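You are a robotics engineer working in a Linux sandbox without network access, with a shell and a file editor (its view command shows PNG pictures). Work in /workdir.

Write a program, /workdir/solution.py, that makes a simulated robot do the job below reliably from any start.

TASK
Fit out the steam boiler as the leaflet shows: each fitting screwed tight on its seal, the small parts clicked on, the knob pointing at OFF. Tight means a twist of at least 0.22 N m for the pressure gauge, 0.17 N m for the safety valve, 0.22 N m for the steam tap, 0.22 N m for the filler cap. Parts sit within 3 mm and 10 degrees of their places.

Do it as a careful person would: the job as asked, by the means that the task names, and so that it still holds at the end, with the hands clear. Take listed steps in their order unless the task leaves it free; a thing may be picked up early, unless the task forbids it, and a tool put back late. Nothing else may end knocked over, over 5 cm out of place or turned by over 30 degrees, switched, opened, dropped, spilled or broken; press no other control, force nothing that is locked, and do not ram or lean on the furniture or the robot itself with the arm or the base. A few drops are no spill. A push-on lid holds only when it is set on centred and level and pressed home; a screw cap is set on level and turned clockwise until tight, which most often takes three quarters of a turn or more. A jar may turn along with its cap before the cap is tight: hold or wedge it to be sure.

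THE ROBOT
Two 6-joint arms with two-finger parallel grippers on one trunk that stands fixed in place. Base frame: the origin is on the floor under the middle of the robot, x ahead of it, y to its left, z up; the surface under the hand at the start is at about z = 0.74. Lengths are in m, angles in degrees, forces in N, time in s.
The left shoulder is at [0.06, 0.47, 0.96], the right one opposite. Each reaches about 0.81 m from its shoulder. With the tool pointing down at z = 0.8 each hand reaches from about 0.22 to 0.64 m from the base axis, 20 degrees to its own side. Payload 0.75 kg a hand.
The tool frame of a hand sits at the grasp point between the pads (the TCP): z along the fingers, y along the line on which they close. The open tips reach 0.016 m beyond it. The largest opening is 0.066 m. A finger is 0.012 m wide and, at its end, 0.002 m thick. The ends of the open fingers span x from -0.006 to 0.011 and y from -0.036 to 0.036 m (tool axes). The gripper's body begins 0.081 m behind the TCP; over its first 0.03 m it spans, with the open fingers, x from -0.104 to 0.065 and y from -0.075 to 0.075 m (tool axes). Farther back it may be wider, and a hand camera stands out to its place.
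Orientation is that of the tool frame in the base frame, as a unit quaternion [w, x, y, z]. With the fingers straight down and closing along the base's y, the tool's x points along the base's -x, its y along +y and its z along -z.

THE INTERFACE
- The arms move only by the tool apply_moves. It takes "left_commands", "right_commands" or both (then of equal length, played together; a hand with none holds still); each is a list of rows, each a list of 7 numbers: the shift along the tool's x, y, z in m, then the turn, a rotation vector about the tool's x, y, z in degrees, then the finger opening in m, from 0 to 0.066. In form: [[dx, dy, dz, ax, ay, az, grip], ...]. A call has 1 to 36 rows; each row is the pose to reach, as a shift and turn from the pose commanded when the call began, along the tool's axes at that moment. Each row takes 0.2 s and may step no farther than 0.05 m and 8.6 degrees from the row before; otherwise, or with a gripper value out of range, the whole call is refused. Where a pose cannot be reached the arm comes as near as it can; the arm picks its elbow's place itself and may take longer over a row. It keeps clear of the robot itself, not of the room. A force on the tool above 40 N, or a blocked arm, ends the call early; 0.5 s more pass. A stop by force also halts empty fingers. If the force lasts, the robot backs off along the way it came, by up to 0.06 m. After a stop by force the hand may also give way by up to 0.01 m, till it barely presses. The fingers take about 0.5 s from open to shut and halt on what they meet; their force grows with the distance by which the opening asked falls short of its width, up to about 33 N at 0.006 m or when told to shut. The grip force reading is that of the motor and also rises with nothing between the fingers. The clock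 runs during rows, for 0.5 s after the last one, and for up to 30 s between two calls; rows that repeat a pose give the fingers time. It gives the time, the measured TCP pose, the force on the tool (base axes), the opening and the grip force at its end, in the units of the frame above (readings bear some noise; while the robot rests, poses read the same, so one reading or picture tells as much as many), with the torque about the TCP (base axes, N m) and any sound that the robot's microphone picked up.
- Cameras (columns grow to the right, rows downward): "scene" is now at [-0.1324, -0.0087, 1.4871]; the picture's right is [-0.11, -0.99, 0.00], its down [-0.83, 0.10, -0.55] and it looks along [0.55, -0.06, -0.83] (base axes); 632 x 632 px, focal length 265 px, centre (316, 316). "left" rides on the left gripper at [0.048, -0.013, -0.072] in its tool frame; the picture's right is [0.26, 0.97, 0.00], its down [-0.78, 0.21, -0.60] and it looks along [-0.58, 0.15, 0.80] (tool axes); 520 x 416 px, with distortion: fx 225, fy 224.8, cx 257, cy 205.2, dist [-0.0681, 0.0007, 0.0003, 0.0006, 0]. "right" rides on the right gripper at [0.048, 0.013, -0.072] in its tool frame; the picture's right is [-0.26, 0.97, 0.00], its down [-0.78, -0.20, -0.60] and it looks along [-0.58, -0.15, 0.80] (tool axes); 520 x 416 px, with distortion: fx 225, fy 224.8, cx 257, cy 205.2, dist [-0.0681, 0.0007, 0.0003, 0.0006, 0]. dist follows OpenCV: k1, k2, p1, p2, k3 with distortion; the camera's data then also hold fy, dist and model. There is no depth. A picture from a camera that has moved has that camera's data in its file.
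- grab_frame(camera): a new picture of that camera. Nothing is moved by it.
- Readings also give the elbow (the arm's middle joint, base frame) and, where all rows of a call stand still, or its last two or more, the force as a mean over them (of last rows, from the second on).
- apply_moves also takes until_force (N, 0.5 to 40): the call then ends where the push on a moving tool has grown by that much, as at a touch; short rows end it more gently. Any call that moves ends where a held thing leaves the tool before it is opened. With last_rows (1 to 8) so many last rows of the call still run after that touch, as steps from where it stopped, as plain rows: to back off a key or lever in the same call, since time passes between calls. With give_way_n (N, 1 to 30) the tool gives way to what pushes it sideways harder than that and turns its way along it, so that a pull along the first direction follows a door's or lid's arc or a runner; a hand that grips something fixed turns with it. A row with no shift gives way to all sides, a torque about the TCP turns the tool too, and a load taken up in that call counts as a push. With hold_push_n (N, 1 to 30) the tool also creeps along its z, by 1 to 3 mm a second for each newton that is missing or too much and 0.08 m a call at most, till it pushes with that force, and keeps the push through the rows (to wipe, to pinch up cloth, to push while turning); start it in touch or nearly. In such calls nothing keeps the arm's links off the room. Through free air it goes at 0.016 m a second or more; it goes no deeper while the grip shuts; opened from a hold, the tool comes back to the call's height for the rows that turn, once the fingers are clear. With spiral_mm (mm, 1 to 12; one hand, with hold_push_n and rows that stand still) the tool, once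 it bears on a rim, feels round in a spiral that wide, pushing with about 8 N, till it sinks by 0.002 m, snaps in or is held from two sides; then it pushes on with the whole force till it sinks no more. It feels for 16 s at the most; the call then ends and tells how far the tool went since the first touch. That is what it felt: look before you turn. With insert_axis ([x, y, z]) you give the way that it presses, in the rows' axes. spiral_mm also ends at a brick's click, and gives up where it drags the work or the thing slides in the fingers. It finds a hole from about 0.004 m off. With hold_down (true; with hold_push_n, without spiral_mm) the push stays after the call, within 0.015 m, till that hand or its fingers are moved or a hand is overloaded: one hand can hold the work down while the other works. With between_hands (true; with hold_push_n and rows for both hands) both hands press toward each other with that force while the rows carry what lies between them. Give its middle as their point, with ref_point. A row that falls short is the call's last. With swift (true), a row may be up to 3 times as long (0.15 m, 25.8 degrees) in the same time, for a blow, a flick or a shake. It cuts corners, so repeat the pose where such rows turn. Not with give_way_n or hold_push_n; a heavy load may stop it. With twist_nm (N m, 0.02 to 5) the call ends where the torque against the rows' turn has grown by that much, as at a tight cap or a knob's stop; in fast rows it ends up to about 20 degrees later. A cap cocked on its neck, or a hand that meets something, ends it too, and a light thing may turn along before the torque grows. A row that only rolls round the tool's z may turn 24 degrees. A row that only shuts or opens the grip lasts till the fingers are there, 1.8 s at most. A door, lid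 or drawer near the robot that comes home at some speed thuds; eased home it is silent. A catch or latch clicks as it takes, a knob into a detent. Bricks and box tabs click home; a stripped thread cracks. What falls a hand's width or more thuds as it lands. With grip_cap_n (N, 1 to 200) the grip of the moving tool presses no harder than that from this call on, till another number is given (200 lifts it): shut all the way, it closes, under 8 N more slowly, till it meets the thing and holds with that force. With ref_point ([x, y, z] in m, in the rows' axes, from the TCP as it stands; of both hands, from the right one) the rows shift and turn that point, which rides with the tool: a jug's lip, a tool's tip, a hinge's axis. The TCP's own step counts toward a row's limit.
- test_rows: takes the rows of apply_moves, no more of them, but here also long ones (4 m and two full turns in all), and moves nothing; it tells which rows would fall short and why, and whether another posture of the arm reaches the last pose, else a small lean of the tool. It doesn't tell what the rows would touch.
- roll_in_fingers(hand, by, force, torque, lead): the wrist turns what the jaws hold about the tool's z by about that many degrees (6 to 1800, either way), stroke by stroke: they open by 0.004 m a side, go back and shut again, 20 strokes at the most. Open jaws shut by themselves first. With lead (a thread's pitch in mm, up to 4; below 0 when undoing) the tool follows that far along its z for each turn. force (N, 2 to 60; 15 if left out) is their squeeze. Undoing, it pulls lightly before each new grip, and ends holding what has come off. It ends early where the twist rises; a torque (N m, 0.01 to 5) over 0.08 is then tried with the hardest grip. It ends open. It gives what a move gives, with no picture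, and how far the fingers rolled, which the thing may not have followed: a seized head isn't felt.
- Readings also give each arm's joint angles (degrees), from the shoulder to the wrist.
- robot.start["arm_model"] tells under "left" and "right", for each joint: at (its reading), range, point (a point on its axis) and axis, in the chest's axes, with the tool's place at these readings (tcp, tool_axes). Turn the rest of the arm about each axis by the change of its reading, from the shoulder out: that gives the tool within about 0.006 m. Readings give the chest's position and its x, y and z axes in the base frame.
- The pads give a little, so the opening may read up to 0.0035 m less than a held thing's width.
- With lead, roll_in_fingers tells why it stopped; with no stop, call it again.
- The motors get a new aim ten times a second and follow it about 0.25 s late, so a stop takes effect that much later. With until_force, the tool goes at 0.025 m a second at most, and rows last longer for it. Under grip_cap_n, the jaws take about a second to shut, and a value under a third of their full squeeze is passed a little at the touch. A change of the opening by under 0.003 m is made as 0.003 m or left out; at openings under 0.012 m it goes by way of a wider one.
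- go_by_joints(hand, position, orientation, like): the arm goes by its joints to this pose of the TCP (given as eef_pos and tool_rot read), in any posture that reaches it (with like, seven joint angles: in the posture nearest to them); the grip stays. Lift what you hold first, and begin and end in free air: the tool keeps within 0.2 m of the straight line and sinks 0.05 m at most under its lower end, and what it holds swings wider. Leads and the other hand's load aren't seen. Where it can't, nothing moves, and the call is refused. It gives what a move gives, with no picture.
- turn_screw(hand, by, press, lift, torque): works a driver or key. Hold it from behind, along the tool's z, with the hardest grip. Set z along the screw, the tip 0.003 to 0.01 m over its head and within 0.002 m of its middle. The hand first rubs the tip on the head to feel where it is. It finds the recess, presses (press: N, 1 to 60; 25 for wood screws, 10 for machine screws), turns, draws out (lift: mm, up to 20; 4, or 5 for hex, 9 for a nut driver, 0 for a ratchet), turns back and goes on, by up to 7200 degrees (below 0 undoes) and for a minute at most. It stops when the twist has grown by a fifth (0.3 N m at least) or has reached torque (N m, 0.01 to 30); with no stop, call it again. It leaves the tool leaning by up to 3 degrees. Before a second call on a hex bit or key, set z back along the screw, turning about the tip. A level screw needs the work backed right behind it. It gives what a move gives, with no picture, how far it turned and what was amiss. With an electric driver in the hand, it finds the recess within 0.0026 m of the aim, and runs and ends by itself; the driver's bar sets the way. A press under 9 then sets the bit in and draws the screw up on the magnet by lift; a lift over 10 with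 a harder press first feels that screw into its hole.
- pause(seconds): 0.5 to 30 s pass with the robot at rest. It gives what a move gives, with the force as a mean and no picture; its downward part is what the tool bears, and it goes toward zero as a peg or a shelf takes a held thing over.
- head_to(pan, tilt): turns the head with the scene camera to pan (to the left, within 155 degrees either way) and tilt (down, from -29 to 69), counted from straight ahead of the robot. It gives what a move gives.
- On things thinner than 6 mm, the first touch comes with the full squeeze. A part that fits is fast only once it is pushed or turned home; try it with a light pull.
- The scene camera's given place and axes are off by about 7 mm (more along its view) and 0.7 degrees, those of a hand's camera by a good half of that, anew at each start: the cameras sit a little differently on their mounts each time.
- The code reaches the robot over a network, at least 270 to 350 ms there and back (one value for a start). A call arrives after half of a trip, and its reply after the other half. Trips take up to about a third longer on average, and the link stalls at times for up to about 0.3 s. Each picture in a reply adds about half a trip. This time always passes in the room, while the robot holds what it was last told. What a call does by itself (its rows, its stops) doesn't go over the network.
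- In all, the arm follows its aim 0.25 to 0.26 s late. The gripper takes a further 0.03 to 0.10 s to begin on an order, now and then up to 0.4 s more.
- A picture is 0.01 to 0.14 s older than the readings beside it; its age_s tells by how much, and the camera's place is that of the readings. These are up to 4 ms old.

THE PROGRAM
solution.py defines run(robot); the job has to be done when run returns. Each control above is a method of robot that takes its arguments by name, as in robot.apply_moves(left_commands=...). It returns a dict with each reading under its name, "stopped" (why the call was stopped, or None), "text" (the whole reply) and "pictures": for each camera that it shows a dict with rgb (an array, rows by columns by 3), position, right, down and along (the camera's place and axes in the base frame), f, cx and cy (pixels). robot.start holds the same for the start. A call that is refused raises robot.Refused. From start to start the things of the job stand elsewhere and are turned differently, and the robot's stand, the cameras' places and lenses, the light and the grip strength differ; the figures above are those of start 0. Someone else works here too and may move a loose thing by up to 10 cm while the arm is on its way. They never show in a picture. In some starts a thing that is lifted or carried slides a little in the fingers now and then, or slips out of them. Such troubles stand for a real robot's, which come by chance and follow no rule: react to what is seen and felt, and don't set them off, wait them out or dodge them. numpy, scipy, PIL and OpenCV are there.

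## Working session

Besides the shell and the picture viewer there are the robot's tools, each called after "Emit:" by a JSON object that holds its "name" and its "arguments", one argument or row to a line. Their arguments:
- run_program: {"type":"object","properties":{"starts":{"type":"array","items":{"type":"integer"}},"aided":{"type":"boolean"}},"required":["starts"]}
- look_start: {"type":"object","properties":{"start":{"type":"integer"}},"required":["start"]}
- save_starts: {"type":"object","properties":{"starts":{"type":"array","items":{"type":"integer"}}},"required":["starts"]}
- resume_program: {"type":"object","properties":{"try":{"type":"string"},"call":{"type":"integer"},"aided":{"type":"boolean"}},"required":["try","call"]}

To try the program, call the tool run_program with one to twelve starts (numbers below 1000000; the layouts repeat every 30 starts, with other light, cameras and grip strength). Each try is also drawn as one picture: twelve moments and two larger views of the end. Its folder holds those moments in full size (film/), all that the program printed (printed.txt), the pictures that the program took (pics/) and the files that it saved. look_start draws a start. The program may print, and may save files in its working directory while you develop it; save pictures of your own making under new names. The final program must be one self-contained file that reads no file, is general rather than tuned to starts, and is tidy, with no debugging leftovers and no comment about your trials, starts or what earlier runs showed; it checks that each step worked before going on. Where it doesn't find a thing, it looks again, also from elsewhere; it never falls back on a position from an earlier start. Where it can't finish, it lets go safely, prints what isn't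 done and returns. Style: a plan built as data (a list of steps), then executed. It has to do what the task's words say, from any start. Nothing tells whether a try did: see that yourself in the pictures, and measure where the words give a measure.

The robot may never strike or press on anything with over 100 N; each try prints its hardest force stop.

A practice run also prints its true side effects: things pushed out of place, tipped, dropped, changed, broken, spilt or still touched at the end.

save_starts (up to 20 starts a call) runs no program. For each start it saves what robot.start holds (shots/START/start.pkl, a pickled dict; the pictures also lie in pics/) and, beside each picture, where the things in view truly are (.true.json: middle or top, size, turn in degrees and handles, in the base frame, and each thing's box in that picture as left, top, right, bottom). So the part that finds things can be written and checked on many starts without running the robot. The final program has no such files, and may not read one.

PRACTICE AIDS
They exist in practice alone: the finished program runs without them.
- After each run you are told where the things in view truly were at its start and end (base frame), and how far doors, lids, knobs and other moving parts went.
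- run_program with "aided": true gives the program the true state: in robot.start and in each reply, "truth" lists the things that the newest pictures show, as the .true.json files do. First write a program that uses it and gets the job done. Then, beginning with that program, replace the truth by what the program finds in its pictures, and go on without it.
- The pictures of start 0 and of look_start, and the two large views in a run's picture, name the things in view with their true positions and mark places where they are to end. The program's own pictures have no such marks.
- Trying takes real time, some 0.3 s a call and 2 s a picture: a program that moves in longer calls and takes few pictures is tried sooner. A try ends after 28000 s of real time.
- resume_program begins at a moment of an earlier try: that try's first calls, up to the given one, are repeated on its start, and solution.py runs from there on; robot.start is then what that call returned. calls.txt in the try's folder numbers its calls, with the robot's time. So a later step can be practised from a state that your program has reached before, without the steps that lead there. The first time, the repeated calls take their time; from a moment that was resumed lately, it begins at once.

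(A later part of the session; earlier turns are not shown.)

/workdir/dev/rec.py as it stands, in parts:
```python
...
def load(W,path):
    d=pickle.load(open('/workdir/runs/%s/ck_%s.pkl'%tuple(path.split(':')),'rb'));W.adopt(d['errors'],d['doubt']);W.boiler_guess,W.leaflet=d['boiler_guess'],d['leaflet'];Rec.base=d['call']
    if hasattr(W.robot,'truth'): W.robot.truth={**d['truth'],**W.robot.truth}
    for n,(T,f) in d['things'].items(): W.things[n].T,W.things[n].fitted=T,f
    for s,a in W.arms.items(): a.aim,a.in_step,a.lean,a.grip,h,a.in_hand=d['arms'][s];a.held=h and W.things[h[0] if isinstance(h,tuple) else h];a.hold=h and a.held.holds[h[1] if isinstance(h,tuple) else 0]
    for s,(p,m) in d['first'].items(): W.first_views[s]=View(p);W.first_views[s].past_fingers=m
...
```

```bash
cd /workdir && cat dev/rec.py dev/hlp.py dev/e24.py mk.sh dev/sub.py; ls dev; cat dev/lay.py dev/t39.py
```

```text
import pickle, time, traceback
np.set_printoptions(precision=2, suppress=True, linewidth=200)
LOG=[]
class Rec:
    def __init__(s,r): s._r=r;s.start=r.start;s.Refused=r.Refused;s.last=r.start;s.truth={};LOG.append(('start',{},s._strip(r.start)))
    def _strip(s,o):
        d={k:v for k,v in o.items() if k!='pictures'}
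        t=o.get('truth') or []
        if isinstance(t,dict): t=t.get('things',[])
        for a in t: s.truth[a['name']]=a
        if 'time' in o: s.time=o['time']
        d['pictures']={c:{k:v for k,v in p.items() if k!='rgb'} for c,p in o.get('pictures',{}).items()};return d
    def __getattr__(s,n):
        def f(**k):
            o=getattr(s._r,n)(**k);LOG.append((n,k,s._strip(o)));s.last=o
            if o.get('stopped') and 'left the tool' not in o['stopped'] or 'out of reach' in o['text']: print('!!',ncalls(),(o.get('stopped') or str(extra(o)))[:90])
            return o
        return f
def extra(o): return [l for l in o['text'].split('\n') if not l.startswith(('left_','right_','chest','head pan','time','left joints allow','right joints allow'))]
def note(tag,**k): LOG.append(('note:'+tag,k,{}))
_command=Arm.command
def command(s,aims,*a,**k):
    b=(s.aim.copy(),s.read.copy());r=_command(s,aims,*a,**k);note('servo',h=s.side,aim0=b[0],read0=b[1],aims=np.array(aims),aim=s.aim.copy(),read=s.read.copy(),ok=r,held=s.held is not None,free=getattr(s,'free',True));return r
Arm.command=command
def run(robot):
    try: main(Rec(robot))
    except Exception: print(traceback.format_exc()[-1500:])
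    finally: pickle.dump(LOG,open('log.pkl','wb'))
TN=lambda n:n.replace('blue stopper','blue outlet stopper').replace(' lens',' lamp lens')
def ncalls(): return sum(1 for n,_,_ in LOG if not n.startswith('note') and n!='start')+Rec.base
Rec.base=0
def save(W,tag):
    d=dict(errors=W.errors,doubt=W.doubt,boiler_guess=W.boiler_guess,leaflet=W.leaflet,call=ncalls(),truth=W.robot.truth,
        things={n:(t.T,t.fitted) for n,t in W.things.items()},arms={s:(a.aim,a.in_step,a.lean,a.grip,a.held and (a.held.name,a.held.holds.index(a.hold)),a.in_hand) for s,a in W.arms.items()},
        first={s:(dict(rgb=v.rgb,f=v.focal[0],fy=v.focal[1],cx=v.middle[0],cy=v.middle[1],dist=v.distortion),v.past_fingers) for s,v in W.first_views.items()})
    pickle.dump(d,open('ck_%s.pkl'%tag,'wb'));print('ck',tag,d['call'])
def load(W,path):
    d=pickle.load(open('/workdir/runs/%s/ck_%s.pkl'%tuple(path.split(':')),'rb'));W.adopt(d['errors'],d['doubt']);W.boiler_guess,W.leaflet=d['boiler_guess'],d['leaflet'];Rec.base=d['call']
    if hasattr(W.robot,'truth'): W.robot.truth={**d['truth'],**W.robot.truth}
    for n,(T,f) in d['things'].items(): W.things[n].T,W.things[n].fitted=T,f
    for s,a in W.arms.items(): a.aim,a.in_step,a.lean,a.grip,h,a.in_hand=d['arms'][s];a.held=h and W.things[h[0] if isinstance(h,tuple) else h];a.hold=h and a.held.holds[h[1] if isinstance(h,tuple) else 0]
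    for s,(p,m) in d['first'].items(): W.first_views[s]=View(p);W.first_views[s].past_fingers=m
NREP=[0]
def _report(W,kind,th,T,views,outs,merit=0):
    v=views[-1];o=outs[-1];NREP[0]+=1
    note('fit',kind=kind,name=th and th.name,T=T,agree=agreement(outs),merit=merit,k=NREP[0],errors=W.errors,boiler=W.boiler,q=W.arms[v.side].q,side=v.side,in_hand=W.arms[v.side].in_hand)
    if th is None: s='%s'%(T[:6]*[1e3,1e3,1e3,1,1,1]).round(1)
    else:
        old=th.T if kind!='hand' else W.arms[v.side].tool@W.arms[v.side].in_hand
        g=gap(T@pose(th.middle),old@pose(th.middle));t=W.robot.truth.get(TN(th.name),{})
        s='%s d=%s tilt %.1f (%s)'%(th.name,(g*[1e3,1e3,1e3,1,1,1]).round(1),angle_between(T[:3,2],UP),t.get('tilt'))
    if VERBOSE: print(' #%d %s %.2f/%.2f %s'%(NREP[0],kind,agreement(outs),merit,s))
    if th is not None and o.count and VERBOSE:
        uv=v.project(o.points);a,b=uv.min(0),uv.max(0);m=(a+b)/2;k=150/(max((b-a).max(),30)*.8)
        im=cv2.warpAffine(v.rgb[:,:,::-1].copy(),np.array([[k,0,150-k*m[0]],[0,k,150-k*m[1]]]),(300,300),flags=cv2.INTER_CUBIC)
        for p,g in zip(uv,o.weight*(np.abs(o.offset)<.8)): cv2.circle(im,tuple(((p-m)*k+150).round().astype(int)),1,(255,255,0) if g>.25 else (255,0,255),-1)
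        im=np.ascontiguousarray(im[::-1,::-1]);cv2.putText(im,'%d %s %.2f'%(NREP[0],kind,agreement(outs)),(3,14),0,.5,(255,255,255),1);cv2.imwrite('fit%03d.jpg'%NREP[0],im)
VERBOSE=True
World.report=_report

def tr(W,n): t=W.robot.truth.get(TN(n),{});return '%s y%s t%s'%(t.get('centre'),t.get('yaw'),t.get('tilt'))
def sounds(arm): return [l[:50] for l in extra(arm.reply) if l.strip() and 'stops so far' not in l][:2] or ''
def _plan(W,th,cost,g,place,final): print(' plan %s c%d cost %.1f %s hold %d final %s tilts %.0f %.0f'%(th.name,ncalls(),cost,g.arm.side,th.holds.index(g.hold),final,angle_between((th.T@g.tool)[:3,2],-UP),angle_between((place@g.tool)[:3,2],-UP)))
def _peck(W,arm,step,off,target): print('  peck c%d'%ncalls(),(np.array(off)*1e3).round(1),'err',(-arm.error(target,arm.in_hand[:3,3])*[1e3,1e3,1e3,1,1,1]).round(1),'w %.1f'%(arm.width*1e3),tr(W,step.part),sounds(arm))
def _press(W,arm,th,f,target,p): print('  press',f,(-arm.error(target,p)[:3]*1e3).round(1),arm.force.round(0),tr(W,th.name),sounds(arm))
def _stroke(W,g,stroke): print('  strokes c%d'%ncalls(),g.arm.side,stroke,'lean %.0f'%angle_between(g.tool[:3,2],-UP))
def _turn(W,arm,th,a,went): print('  turn %.0f'%a,'w %.1f z %.1f Tt %.2f'%(arm.width*1e3,arm.tool[2,3]*1e3,np.array(arm.reply[arm.side+'_ft_torque'])@arm.tool[:3,2]),arm.force.round(0),tr(W,th.name),sounds(arm))
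def _seat(W,th,step,T): print('  seat c%d'%ncalls(),(T[:3,3]*1e3).round(1),'tilt %.1f head %.0f'%(angle_between(T[:3,2],UP),heading(T[:3,0])),tr(W,th.name))
World.report_plan,World.report_peck,World.report_press,World.report_stroke,World.report_turn,World.report_seat=_plan,_peck,_press,_stroke,_turn,_seat
def fresh(robot,ck=None):
    W=Fitter(robot)
    if ck: load(W,ck)
    else: W.survey();save(W,'survey');print('missing',[n for n,t in W.things.items() if t.T is None])
    if ck and ck.startswith('013'): W.boiler_guess=above(W.boiler_guess,.001)
    return W
def held(W): return W.arms['left' if W.arms['left'].held else 'right']
def simple(W,names):
    for step in PLAN:
        if step.part in names:
            th=W.things[step.part];print('==',step.part,'t%.0f'%W.robot.time)
            try:
                if th.T is None: raise Trouble('not found')
                step.action(W,th,step);th.fitted=True;save(W,step.part.replace(' ','_'))
            except Trouble as e:
                print('TROUBLE',e,'c%d'%ncalls(),tr(W,step.part))
                for arm in W.arms.values():
                    if arm.held: arm.held.T=None;arm.held=None
                    if np.abs(arm.q-W.rest_posture(arm.side))[:3].max()>12: W.set_grip(arm,min(WIDE,arm.width+.008));arm.slide(above(arm.tool,.04))
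def main(robot):
    global VERBOSE;VERBOSE=False
    W=fresh(robot,'065_start0:over_red');arm=held(W);thing=arm.held;step=[s for s in PLAN if s.part==thing.name][0];point=arm.in_hand[:3,3]
    seen=W.boiler_seen(W.look(arm),step.site);target=seen@unspun(on_boiler(step.site,step.seat),inverse(seen)@arm.tool@arm.in_hand)@inverse(arm.in_hand)
    out=unit((target[:3,3]-SHOULDER[arm.side])*[1,1,0]);K=np.array([120,200,400,58,200,20.])
    print('corner',apply(inverse(seen)@target,[TIP+[4.9e-3,0,0],TIP-[4.9e-3,0,0]])[:,2]*1e3)
    for force in (0,3,6,9,12,15,18,21,24,27):
        left=-arm.error(target,point)[2];q0=arm.q
        q=arm.joints_for(above(target,left-.002));sag,fr=servo_model(q)
        lead=np.degrees(np.degrees(jacobian(arm.side,arm.q,point)[:3]).T@(-UP*force)/K);lead[1]+=.85*fr[1]
        went=arm.command([q-arm.offset-sag+lead],pace=.1)
        e=-arm.error(target,point)
        print(force,'rad %.1f z %.1f'%(e[:3]@out*1e3,e[2]*1e3),e[3:].round(1),'d',(arm.q-q0)[[1,2,4]],arm.force.round(0),tr(W,thing.name),sounds(arm))
        if not went or left<-.002: break
#!/bin/bash
# usage: mk.sh experiment.py  -> builds solution.py from src + recorder + experiment
cd /workdir && cat src/[a-y]_*.py dev/rec.py dev/hlp.py dev/$1 > solution.py && python3 -c "import ast;ast.parse(open('solution.py').read())"
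def sub(f,a,b,n=1):
    f='/workdir/src/'+[x for x in __import__('os').listdir('/workdir/src') if x.startswith(f+'_')][0] if len(f)==1 else f
    s=open(f).read();assert a in s,(f,a);assert n==0 or s.count(a)==n,(f,a,s.count(a));open(f,'w').write(s.replace(a,b))
T8.pkl
T8b.pkl
a.txt
a_geometry.py
b.txt
ba.py
base.py
boil.py
boil2.py
cache_fix0.pkl
cache_fix1.pkl
cache_fix10.pkl
cache_fix11.pkl
cache_fix12.pkl
cache_fix13.pkl
cache_fix14.pkl
cache_fix15.pkl
cache_fix16.pkl
cache_fix17.pkl
cache_fix18.pkl
cache_fix19.pkl
cache_fix2.pkl
cache_fix20.pkl
cache_fix21.pkl
cache_fix22.pkl
cache_fix23.pkl
cache_fix24.pkl
cache_fix25.pkl
cache_fix26.pkl
cache_fix27.pkl
cache_fix28.pkl
cache_fix29.pkl
cache_fix3.pkl
cache_fix4.pkl
cache_fix5.pkl
cache_fix6.pkl
cache_fix7.pkl
cache_fix8.pkl
cache_fix9.pkl
cam.py
e1.py
e10.py
e11.py
e12.py
e13.py
e14.py
e15.py
e16.py
e17.py
e18.py
e19.py
e2.py
e20.py
e21.py
e22.py
e23.py
e23a.py
e24.py
e3.py
e4.py
e5.py
e6.py
e7.py
e8.py
e9.py
fake.py
fing.py
fing2.py
hlp.py
hlp_v1.py
kba.py
kin.py
lay.py
lib.py
m.png
m2.png
mont.py
p8.pkl
pm.py
rec.py
show.py
src_v1
src_v2
sub.py
sv.py
t1.py
t10.py
t11.py
t12.py
t13.py
t14.py
t15.py
t16.py
t17.py
t18.py
t19.py
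t2.py
t20.py
t21.py
t22.py
t23.py
t24.py
t25.py
t26.py
t27.py
t28.py
t29.py
t3.py
t30.py
t31.py
t32.py
t33.py
t34.py
t35.py
t36.py
t37.py
t38.py
t39.py
t4.py
t40.py
t41.py
t42.py
t43.py
t44.py
t45.py
t46.py
t47.py
t48.py
t49.py
t5.py
t50.py
t51.py
t6.py
t7.py
t8.py
t9.py
tap.pkl
top.py
vis0.py
from lib import *
import os
TN=lambda n:n.replace('blue stopper','blue outlet stopper').replace(' lens',' lamp lens')
class R: pass
def truth_of(s):
    d={}
    for f in glob.glob(f'/workdir/shots/{s}/pics/*.true.json'):
        for a in json.load(open(f))['things']: d[a['name']]=a
    for run in glob.glob(f'/workdir/runs/012_start{s}/log.pkl'):
        for n,k,o in getlog(run.split('/')[-2]): d={**things_of(o.get('truth')),**d}
    return d
def layout(s,cls=None):
    r=R();r.start=pickle.load(open(f'/workdir/shots/{s}/start.pkl','rb'));W=(cls or Handler)(r);f=f'/workdir/dev/cache_fix{s}.pkl'
    if not os.path.exists(f):
        W.find_fixtures(r.start['pictures']['scene']);pickle.dump((W.boiler_guess,W.leaflet),open(f,'wb'))
    W.boiler_guess,W.leaflet=pickle.load(open(f,'rb'));d=truth_of(s)
    for n,th in W.things.items():
        a=d.get(TN(n))
        if a is None: continue
        tilt=a['tilt'] if a['tilt']>20 else 0
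        yaw=a['yaw']+{'seal board':180,'steam tap':-90,'safety valve':180,'blue stopper':90}.get(n,0)
        floor=0.762 if n in PEG_SEATS else 0.75 if a['centre'][2]-min(a['size'])/2>.7455 and tilt or not tilt and a['foot_top_z'][0]>.747 else .74
        T=rot('z',yaw)@th.resting(tilt,0,0,floor)
        if n=='steam tap': T=T@rot('z',114)
        c=(th.shape.corners.min(0)+th.shape.corners.max(0))/2
        th.T=shift(*(np.array(a['centre'][:2])-apply(T,c)[:2]))@T
    return W,d
if __name__=='__main__':
    for s in range(30):
        W,d=layout(s);b=W.boiler[:2,3]
        beh=[(n,(np.array(a['centre'][:2])-b).round(3).tolist(),a['centre'][:2]) for n,a in d.items() if n!='leaflet' and a['centre'][0]-b[0]>.09 and abs(a['centre'][1]-b[1])<.2]
        print(s,b.round(3),'leaf',W.leaflet[:2,3].round(2),len(d),beh)
from lay import *
for s in map(int,sys.argv[1:]):
    W,d=layout(s,Fitter);out=[]
    for st in PLAN:
        th=W.things[st.part]
        if th.T is not None:
            t=time.process_time();b=W.bulks([th]);g=W.by_spin(th,W.boiler@on_boiler(st.site,st.rest),st.spins,b);cost,gr,place,final=W.plan_transfer(th,g,b)
            o='%s %.1f %s%d%s %.0f/%.0f'%(th.name[:9],cost,gr.arm.side[0],th.holds.index(gr.hold),'' if final else '+',angle_between((th.T@gr.tool)[:3,2],-UP),angle_between((place@gr.tool)[:3,2],-UP))
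        else: o=th.name[:9]+' ?'
        th.T=W.boiler@on_boiler(st.site,st.seat)
        if st.action==Fitter.screw_on:
            try: gr,k=W.best_stroke(th);o+=' s%d%s%.0f'%(k,gr.arm.side[0],angle_between(gr.tool[:3,2],-UP))
            except Trouble: o+=' NOSTROKE'
        out.append(o)
    print(s,'; '.join(out))
```

```bash
cd /workdir && python3 - <<'E'
import pickle,glob,collections,re
c=collections.Counter()
for f in glob.glob('runs/0[3-6]*/log.pkl'):
    try: L=pickle.load(open(f,'rb'))
    except Exception as e: continue
    for n,k,o in L:
        for l in o.get('text','').split('\n'):
            if 'heard' in l: c[(f.split('/')[1],l[:100])]+=1
for k,v in sorted(c.items()): print(k,v)
E
ls runs | tail -5; cat dev/t40.py; cat dev/t49.py; cat dev/lib.py | head -40
```

```text
('044_start0', 'heard: thud, thud, thud') 1
('046_start0', 'heard: snap') 1
('054_start1', 'heard: thud') 1
('055_start1', 'heard: thud') 1
063_start2
063_start8
064_start0
065_start0
066_start0
import pickle,sys,numpy as np
np.set_printoptions(precision=1,suppress=True,linewidth=200)
exec(open('src/a_geometry.py').read());exec(open('src/b_arm.py').read())
L=pickle.load(open('runs/%s/log.pkl'%sys.argv[1],'rb'));a,b=int(sys.argv[2]),int(sys.argv[3]);base=int(sys.argv[4]) if len(sys.argv)>4 else 0
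c=base
for n,k,o in L:
    if n=='start': continue
    if n.startswith('note'):
        if n=='note:servo' and a<=c<=b:
            sag,fr=servo_model(k['read']);print('    q',k['read'],'lead',(k['aim']-k['read']+sag).round(2) if k['ok'] else 'STOP',' fr',fr.round(2)[1:3], 'd',(k['read']-k['read0'])[:5])
        continue
    c+=1
    if a<=c<=b:
        s='left' if 'left_commands' in k or k.get('hand')=='left' else 'right'
        print(c,n,s,len(k.get(s+'_commands',[])),'t%.1f'%o.get('time',0),np.array(o.get(s+'_contact_force',[0])),(o.get('stopped') or '')[:60])
exec(open('/workdir/dev/lib.py').read())
def world_at(run,ck):
    L,P=pics(run);d=pickle.load(open('runs/%s/ck_%s.pkl'%(run,ck) if ':' not in ck else 'runs/%s/ck_%s.pkl'%tuple(ck.split(':')),'rb'))
    class R: start=L[0][2]
    W=Fitter(R());W.adopt(d['errors'],d['doubt']);W.boiler_guess,W.leaflet=d['boiler_guess'],d['leaflet']
    for n,(T,f) in d['things'].items(): W.things[n].T=T
    W.report=lambda *a:None
    return W,L,P
def view_for(W,L,P,k):
    i=[i for i,(n,a,o) in enumerate(L) if n=='note:fit' and a['k']==k][0];f=L[i][1]
    p=[p for p in P if p[0]<i][-1];arm=W.arms[p[1]];arm.take_reading(p[3]);return W.view_of(arm,p[2]),f,p[4]
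if __name__=='__main__' and len(sys.argv)>3:
    W,L,P=world_at(sys.argv[1],sys.argv[2]);ims=[]
    for k in map(int,sys.argv[4:]):
        v,f,tr=view_for(W,L,P,k);g=[a for n,a,o in L if n=='note:fit' and a['k']==k+1][0]
        if g['name']: W.things[g['name']].T=g['T']
        B=vary(W.boiler,np.r_[SITES[sys.argv[3]],0]*MM,f['T']);o=Outline(v,BOILER,inverse(W.camera(v))@B,W.boiler_target(v)[3],2)
        ims.append(overlay(v,[o],2,False))
    sheet(ims,2,'/tmp/m.png')
import os;os.environ['OMP_NUM_THREADS']=os.environ['OPENBLAS_NUM_THREADS']='1'
import sys,glob,pickle,json,time
exec(''.join(open(f).read() for f in sorted(glob.glob('/workdir/src/[a-y]_*.py'))))
np.set_printoptions(precision=2,suppress=True,linewidth=200)
def getlog(run): return pickle.load(open(f'/workdir/runs/{run}/log.pkl','rb'))
def things_of(t): return {a['name']:a for a in (t.get('things',[]) if isinstance(t,dict) else t or [])}
def pics(run):
    """(index in log, camera, picture dict, last reading, truth)"""
    LOG=getlog(run);files={c:sorted(glob.glob(f'/workdir/runs/{run}/pics/*_{c}.png')) for c in('left','right','scene')};cnt={c:0 for c in files};out=[];last=None
    for i,(n,a,o) in enumerate(LOG):
        if 'left_eef_pos' in o: last=o
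        for c,p in o.get('pictures',{}).items():
            f=files[c][cnt[c]];cnt[c]+=1;p=dict(p);p['rgb']=cv2.imread(f)[:,:,::-1].copy();p['file']=f;out.append((i,c,p,last,things_of(o.get('truth'))))
    return LOG,out
def overlay(v,outs,scale=3,crop=True,size=256,flip=True):
    im=cv2.resize(v.rgb[:,:,::-1].copy(),None,fx=scale,fy=scale,interpolation=cv2.INTER_CUBIC);U=[]
    for o in outs:
        if not o.count: continue
        uv=v.project(o.points);U.append(uv)
        for p,g in zip(uv,o.weight*(np.abs(o.offset)<0.8)): cv2.circle(im,tuple(np.round(((p+0.5)*scale-0.5)*8).astype(int)),7,(255,255,0) if g>0.25 else (255,0,255),-1,cv2.LINE_AA,3)
    if crop and U:
        U=np.vstack(U);a,b=U.min(0),U.max(0);m=((a+b)/2*scale).astype(int)+900;r=min(int(max((b-a).max(),20)*scale*.62),890);im=cv2.copyMakeBorder(im,900,900,900,900,0)[m[1]-r:m[1]+r,m[0]-r:m[0]+r]
    if crop: im=cv2.resize(im,(size,size),interpolation=cv2.INTER_AREA)
    return np.ascontiguousarray(im[::-1,::-1] if flip else im)
def sheet(ims,cols,out='/workdir/dev/m.png'):
    ims=list(ims)
    while len(ims)%cols: ims.append(ims[0]*0)
    cv2.imwrite(out,np.vstack([np.hstack(ims[i:i+cols]) for i in range(0,len(ims),cols)]))
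def scatter(panels,cols=3,size=(380,260),out='/tmp/m.png'):
    ims=[]
    for title,x,y in panels:
        im=np.full((size[1],size[0],3),255,np.uint8);x,y=np.asarray(x,float),np.asarray(y,float);lo=np.array([x.min(),y.min()]);hi=np.array([x.max(),y.max()])+1e-9
        f=lambda a,b:(int(10+(a-lo[0])/(hi[0]-lo[0])*(size[0]-20)),int(size[1]-10-(b-lo[1])/(hi[1]-lo[1])*(size[1]-35)))
        cv2.line(im,f(lo[0],0),f(hi[0],0),(200,200,200));cv2.line(im,f(0,lo[1]),f(0,hi[1]),(200,200,200))
        for a,b in zip(x,y): cv2.circle(im,f(a,b),2,(160,0,0),-1)
        cv2.putText(im,'%s x[%.2f %.2f] y[%.2f %.2f]'%(title,lo[0],hi[0],lo[1],hi[1]),(3,14),0,.42,(0,0,0),1);cv2.rectangle(im,(0,0),(size[0]-1,size[1]-1),(0,0,0));ims.append(im)
    sheet(ims,cols,out)
```

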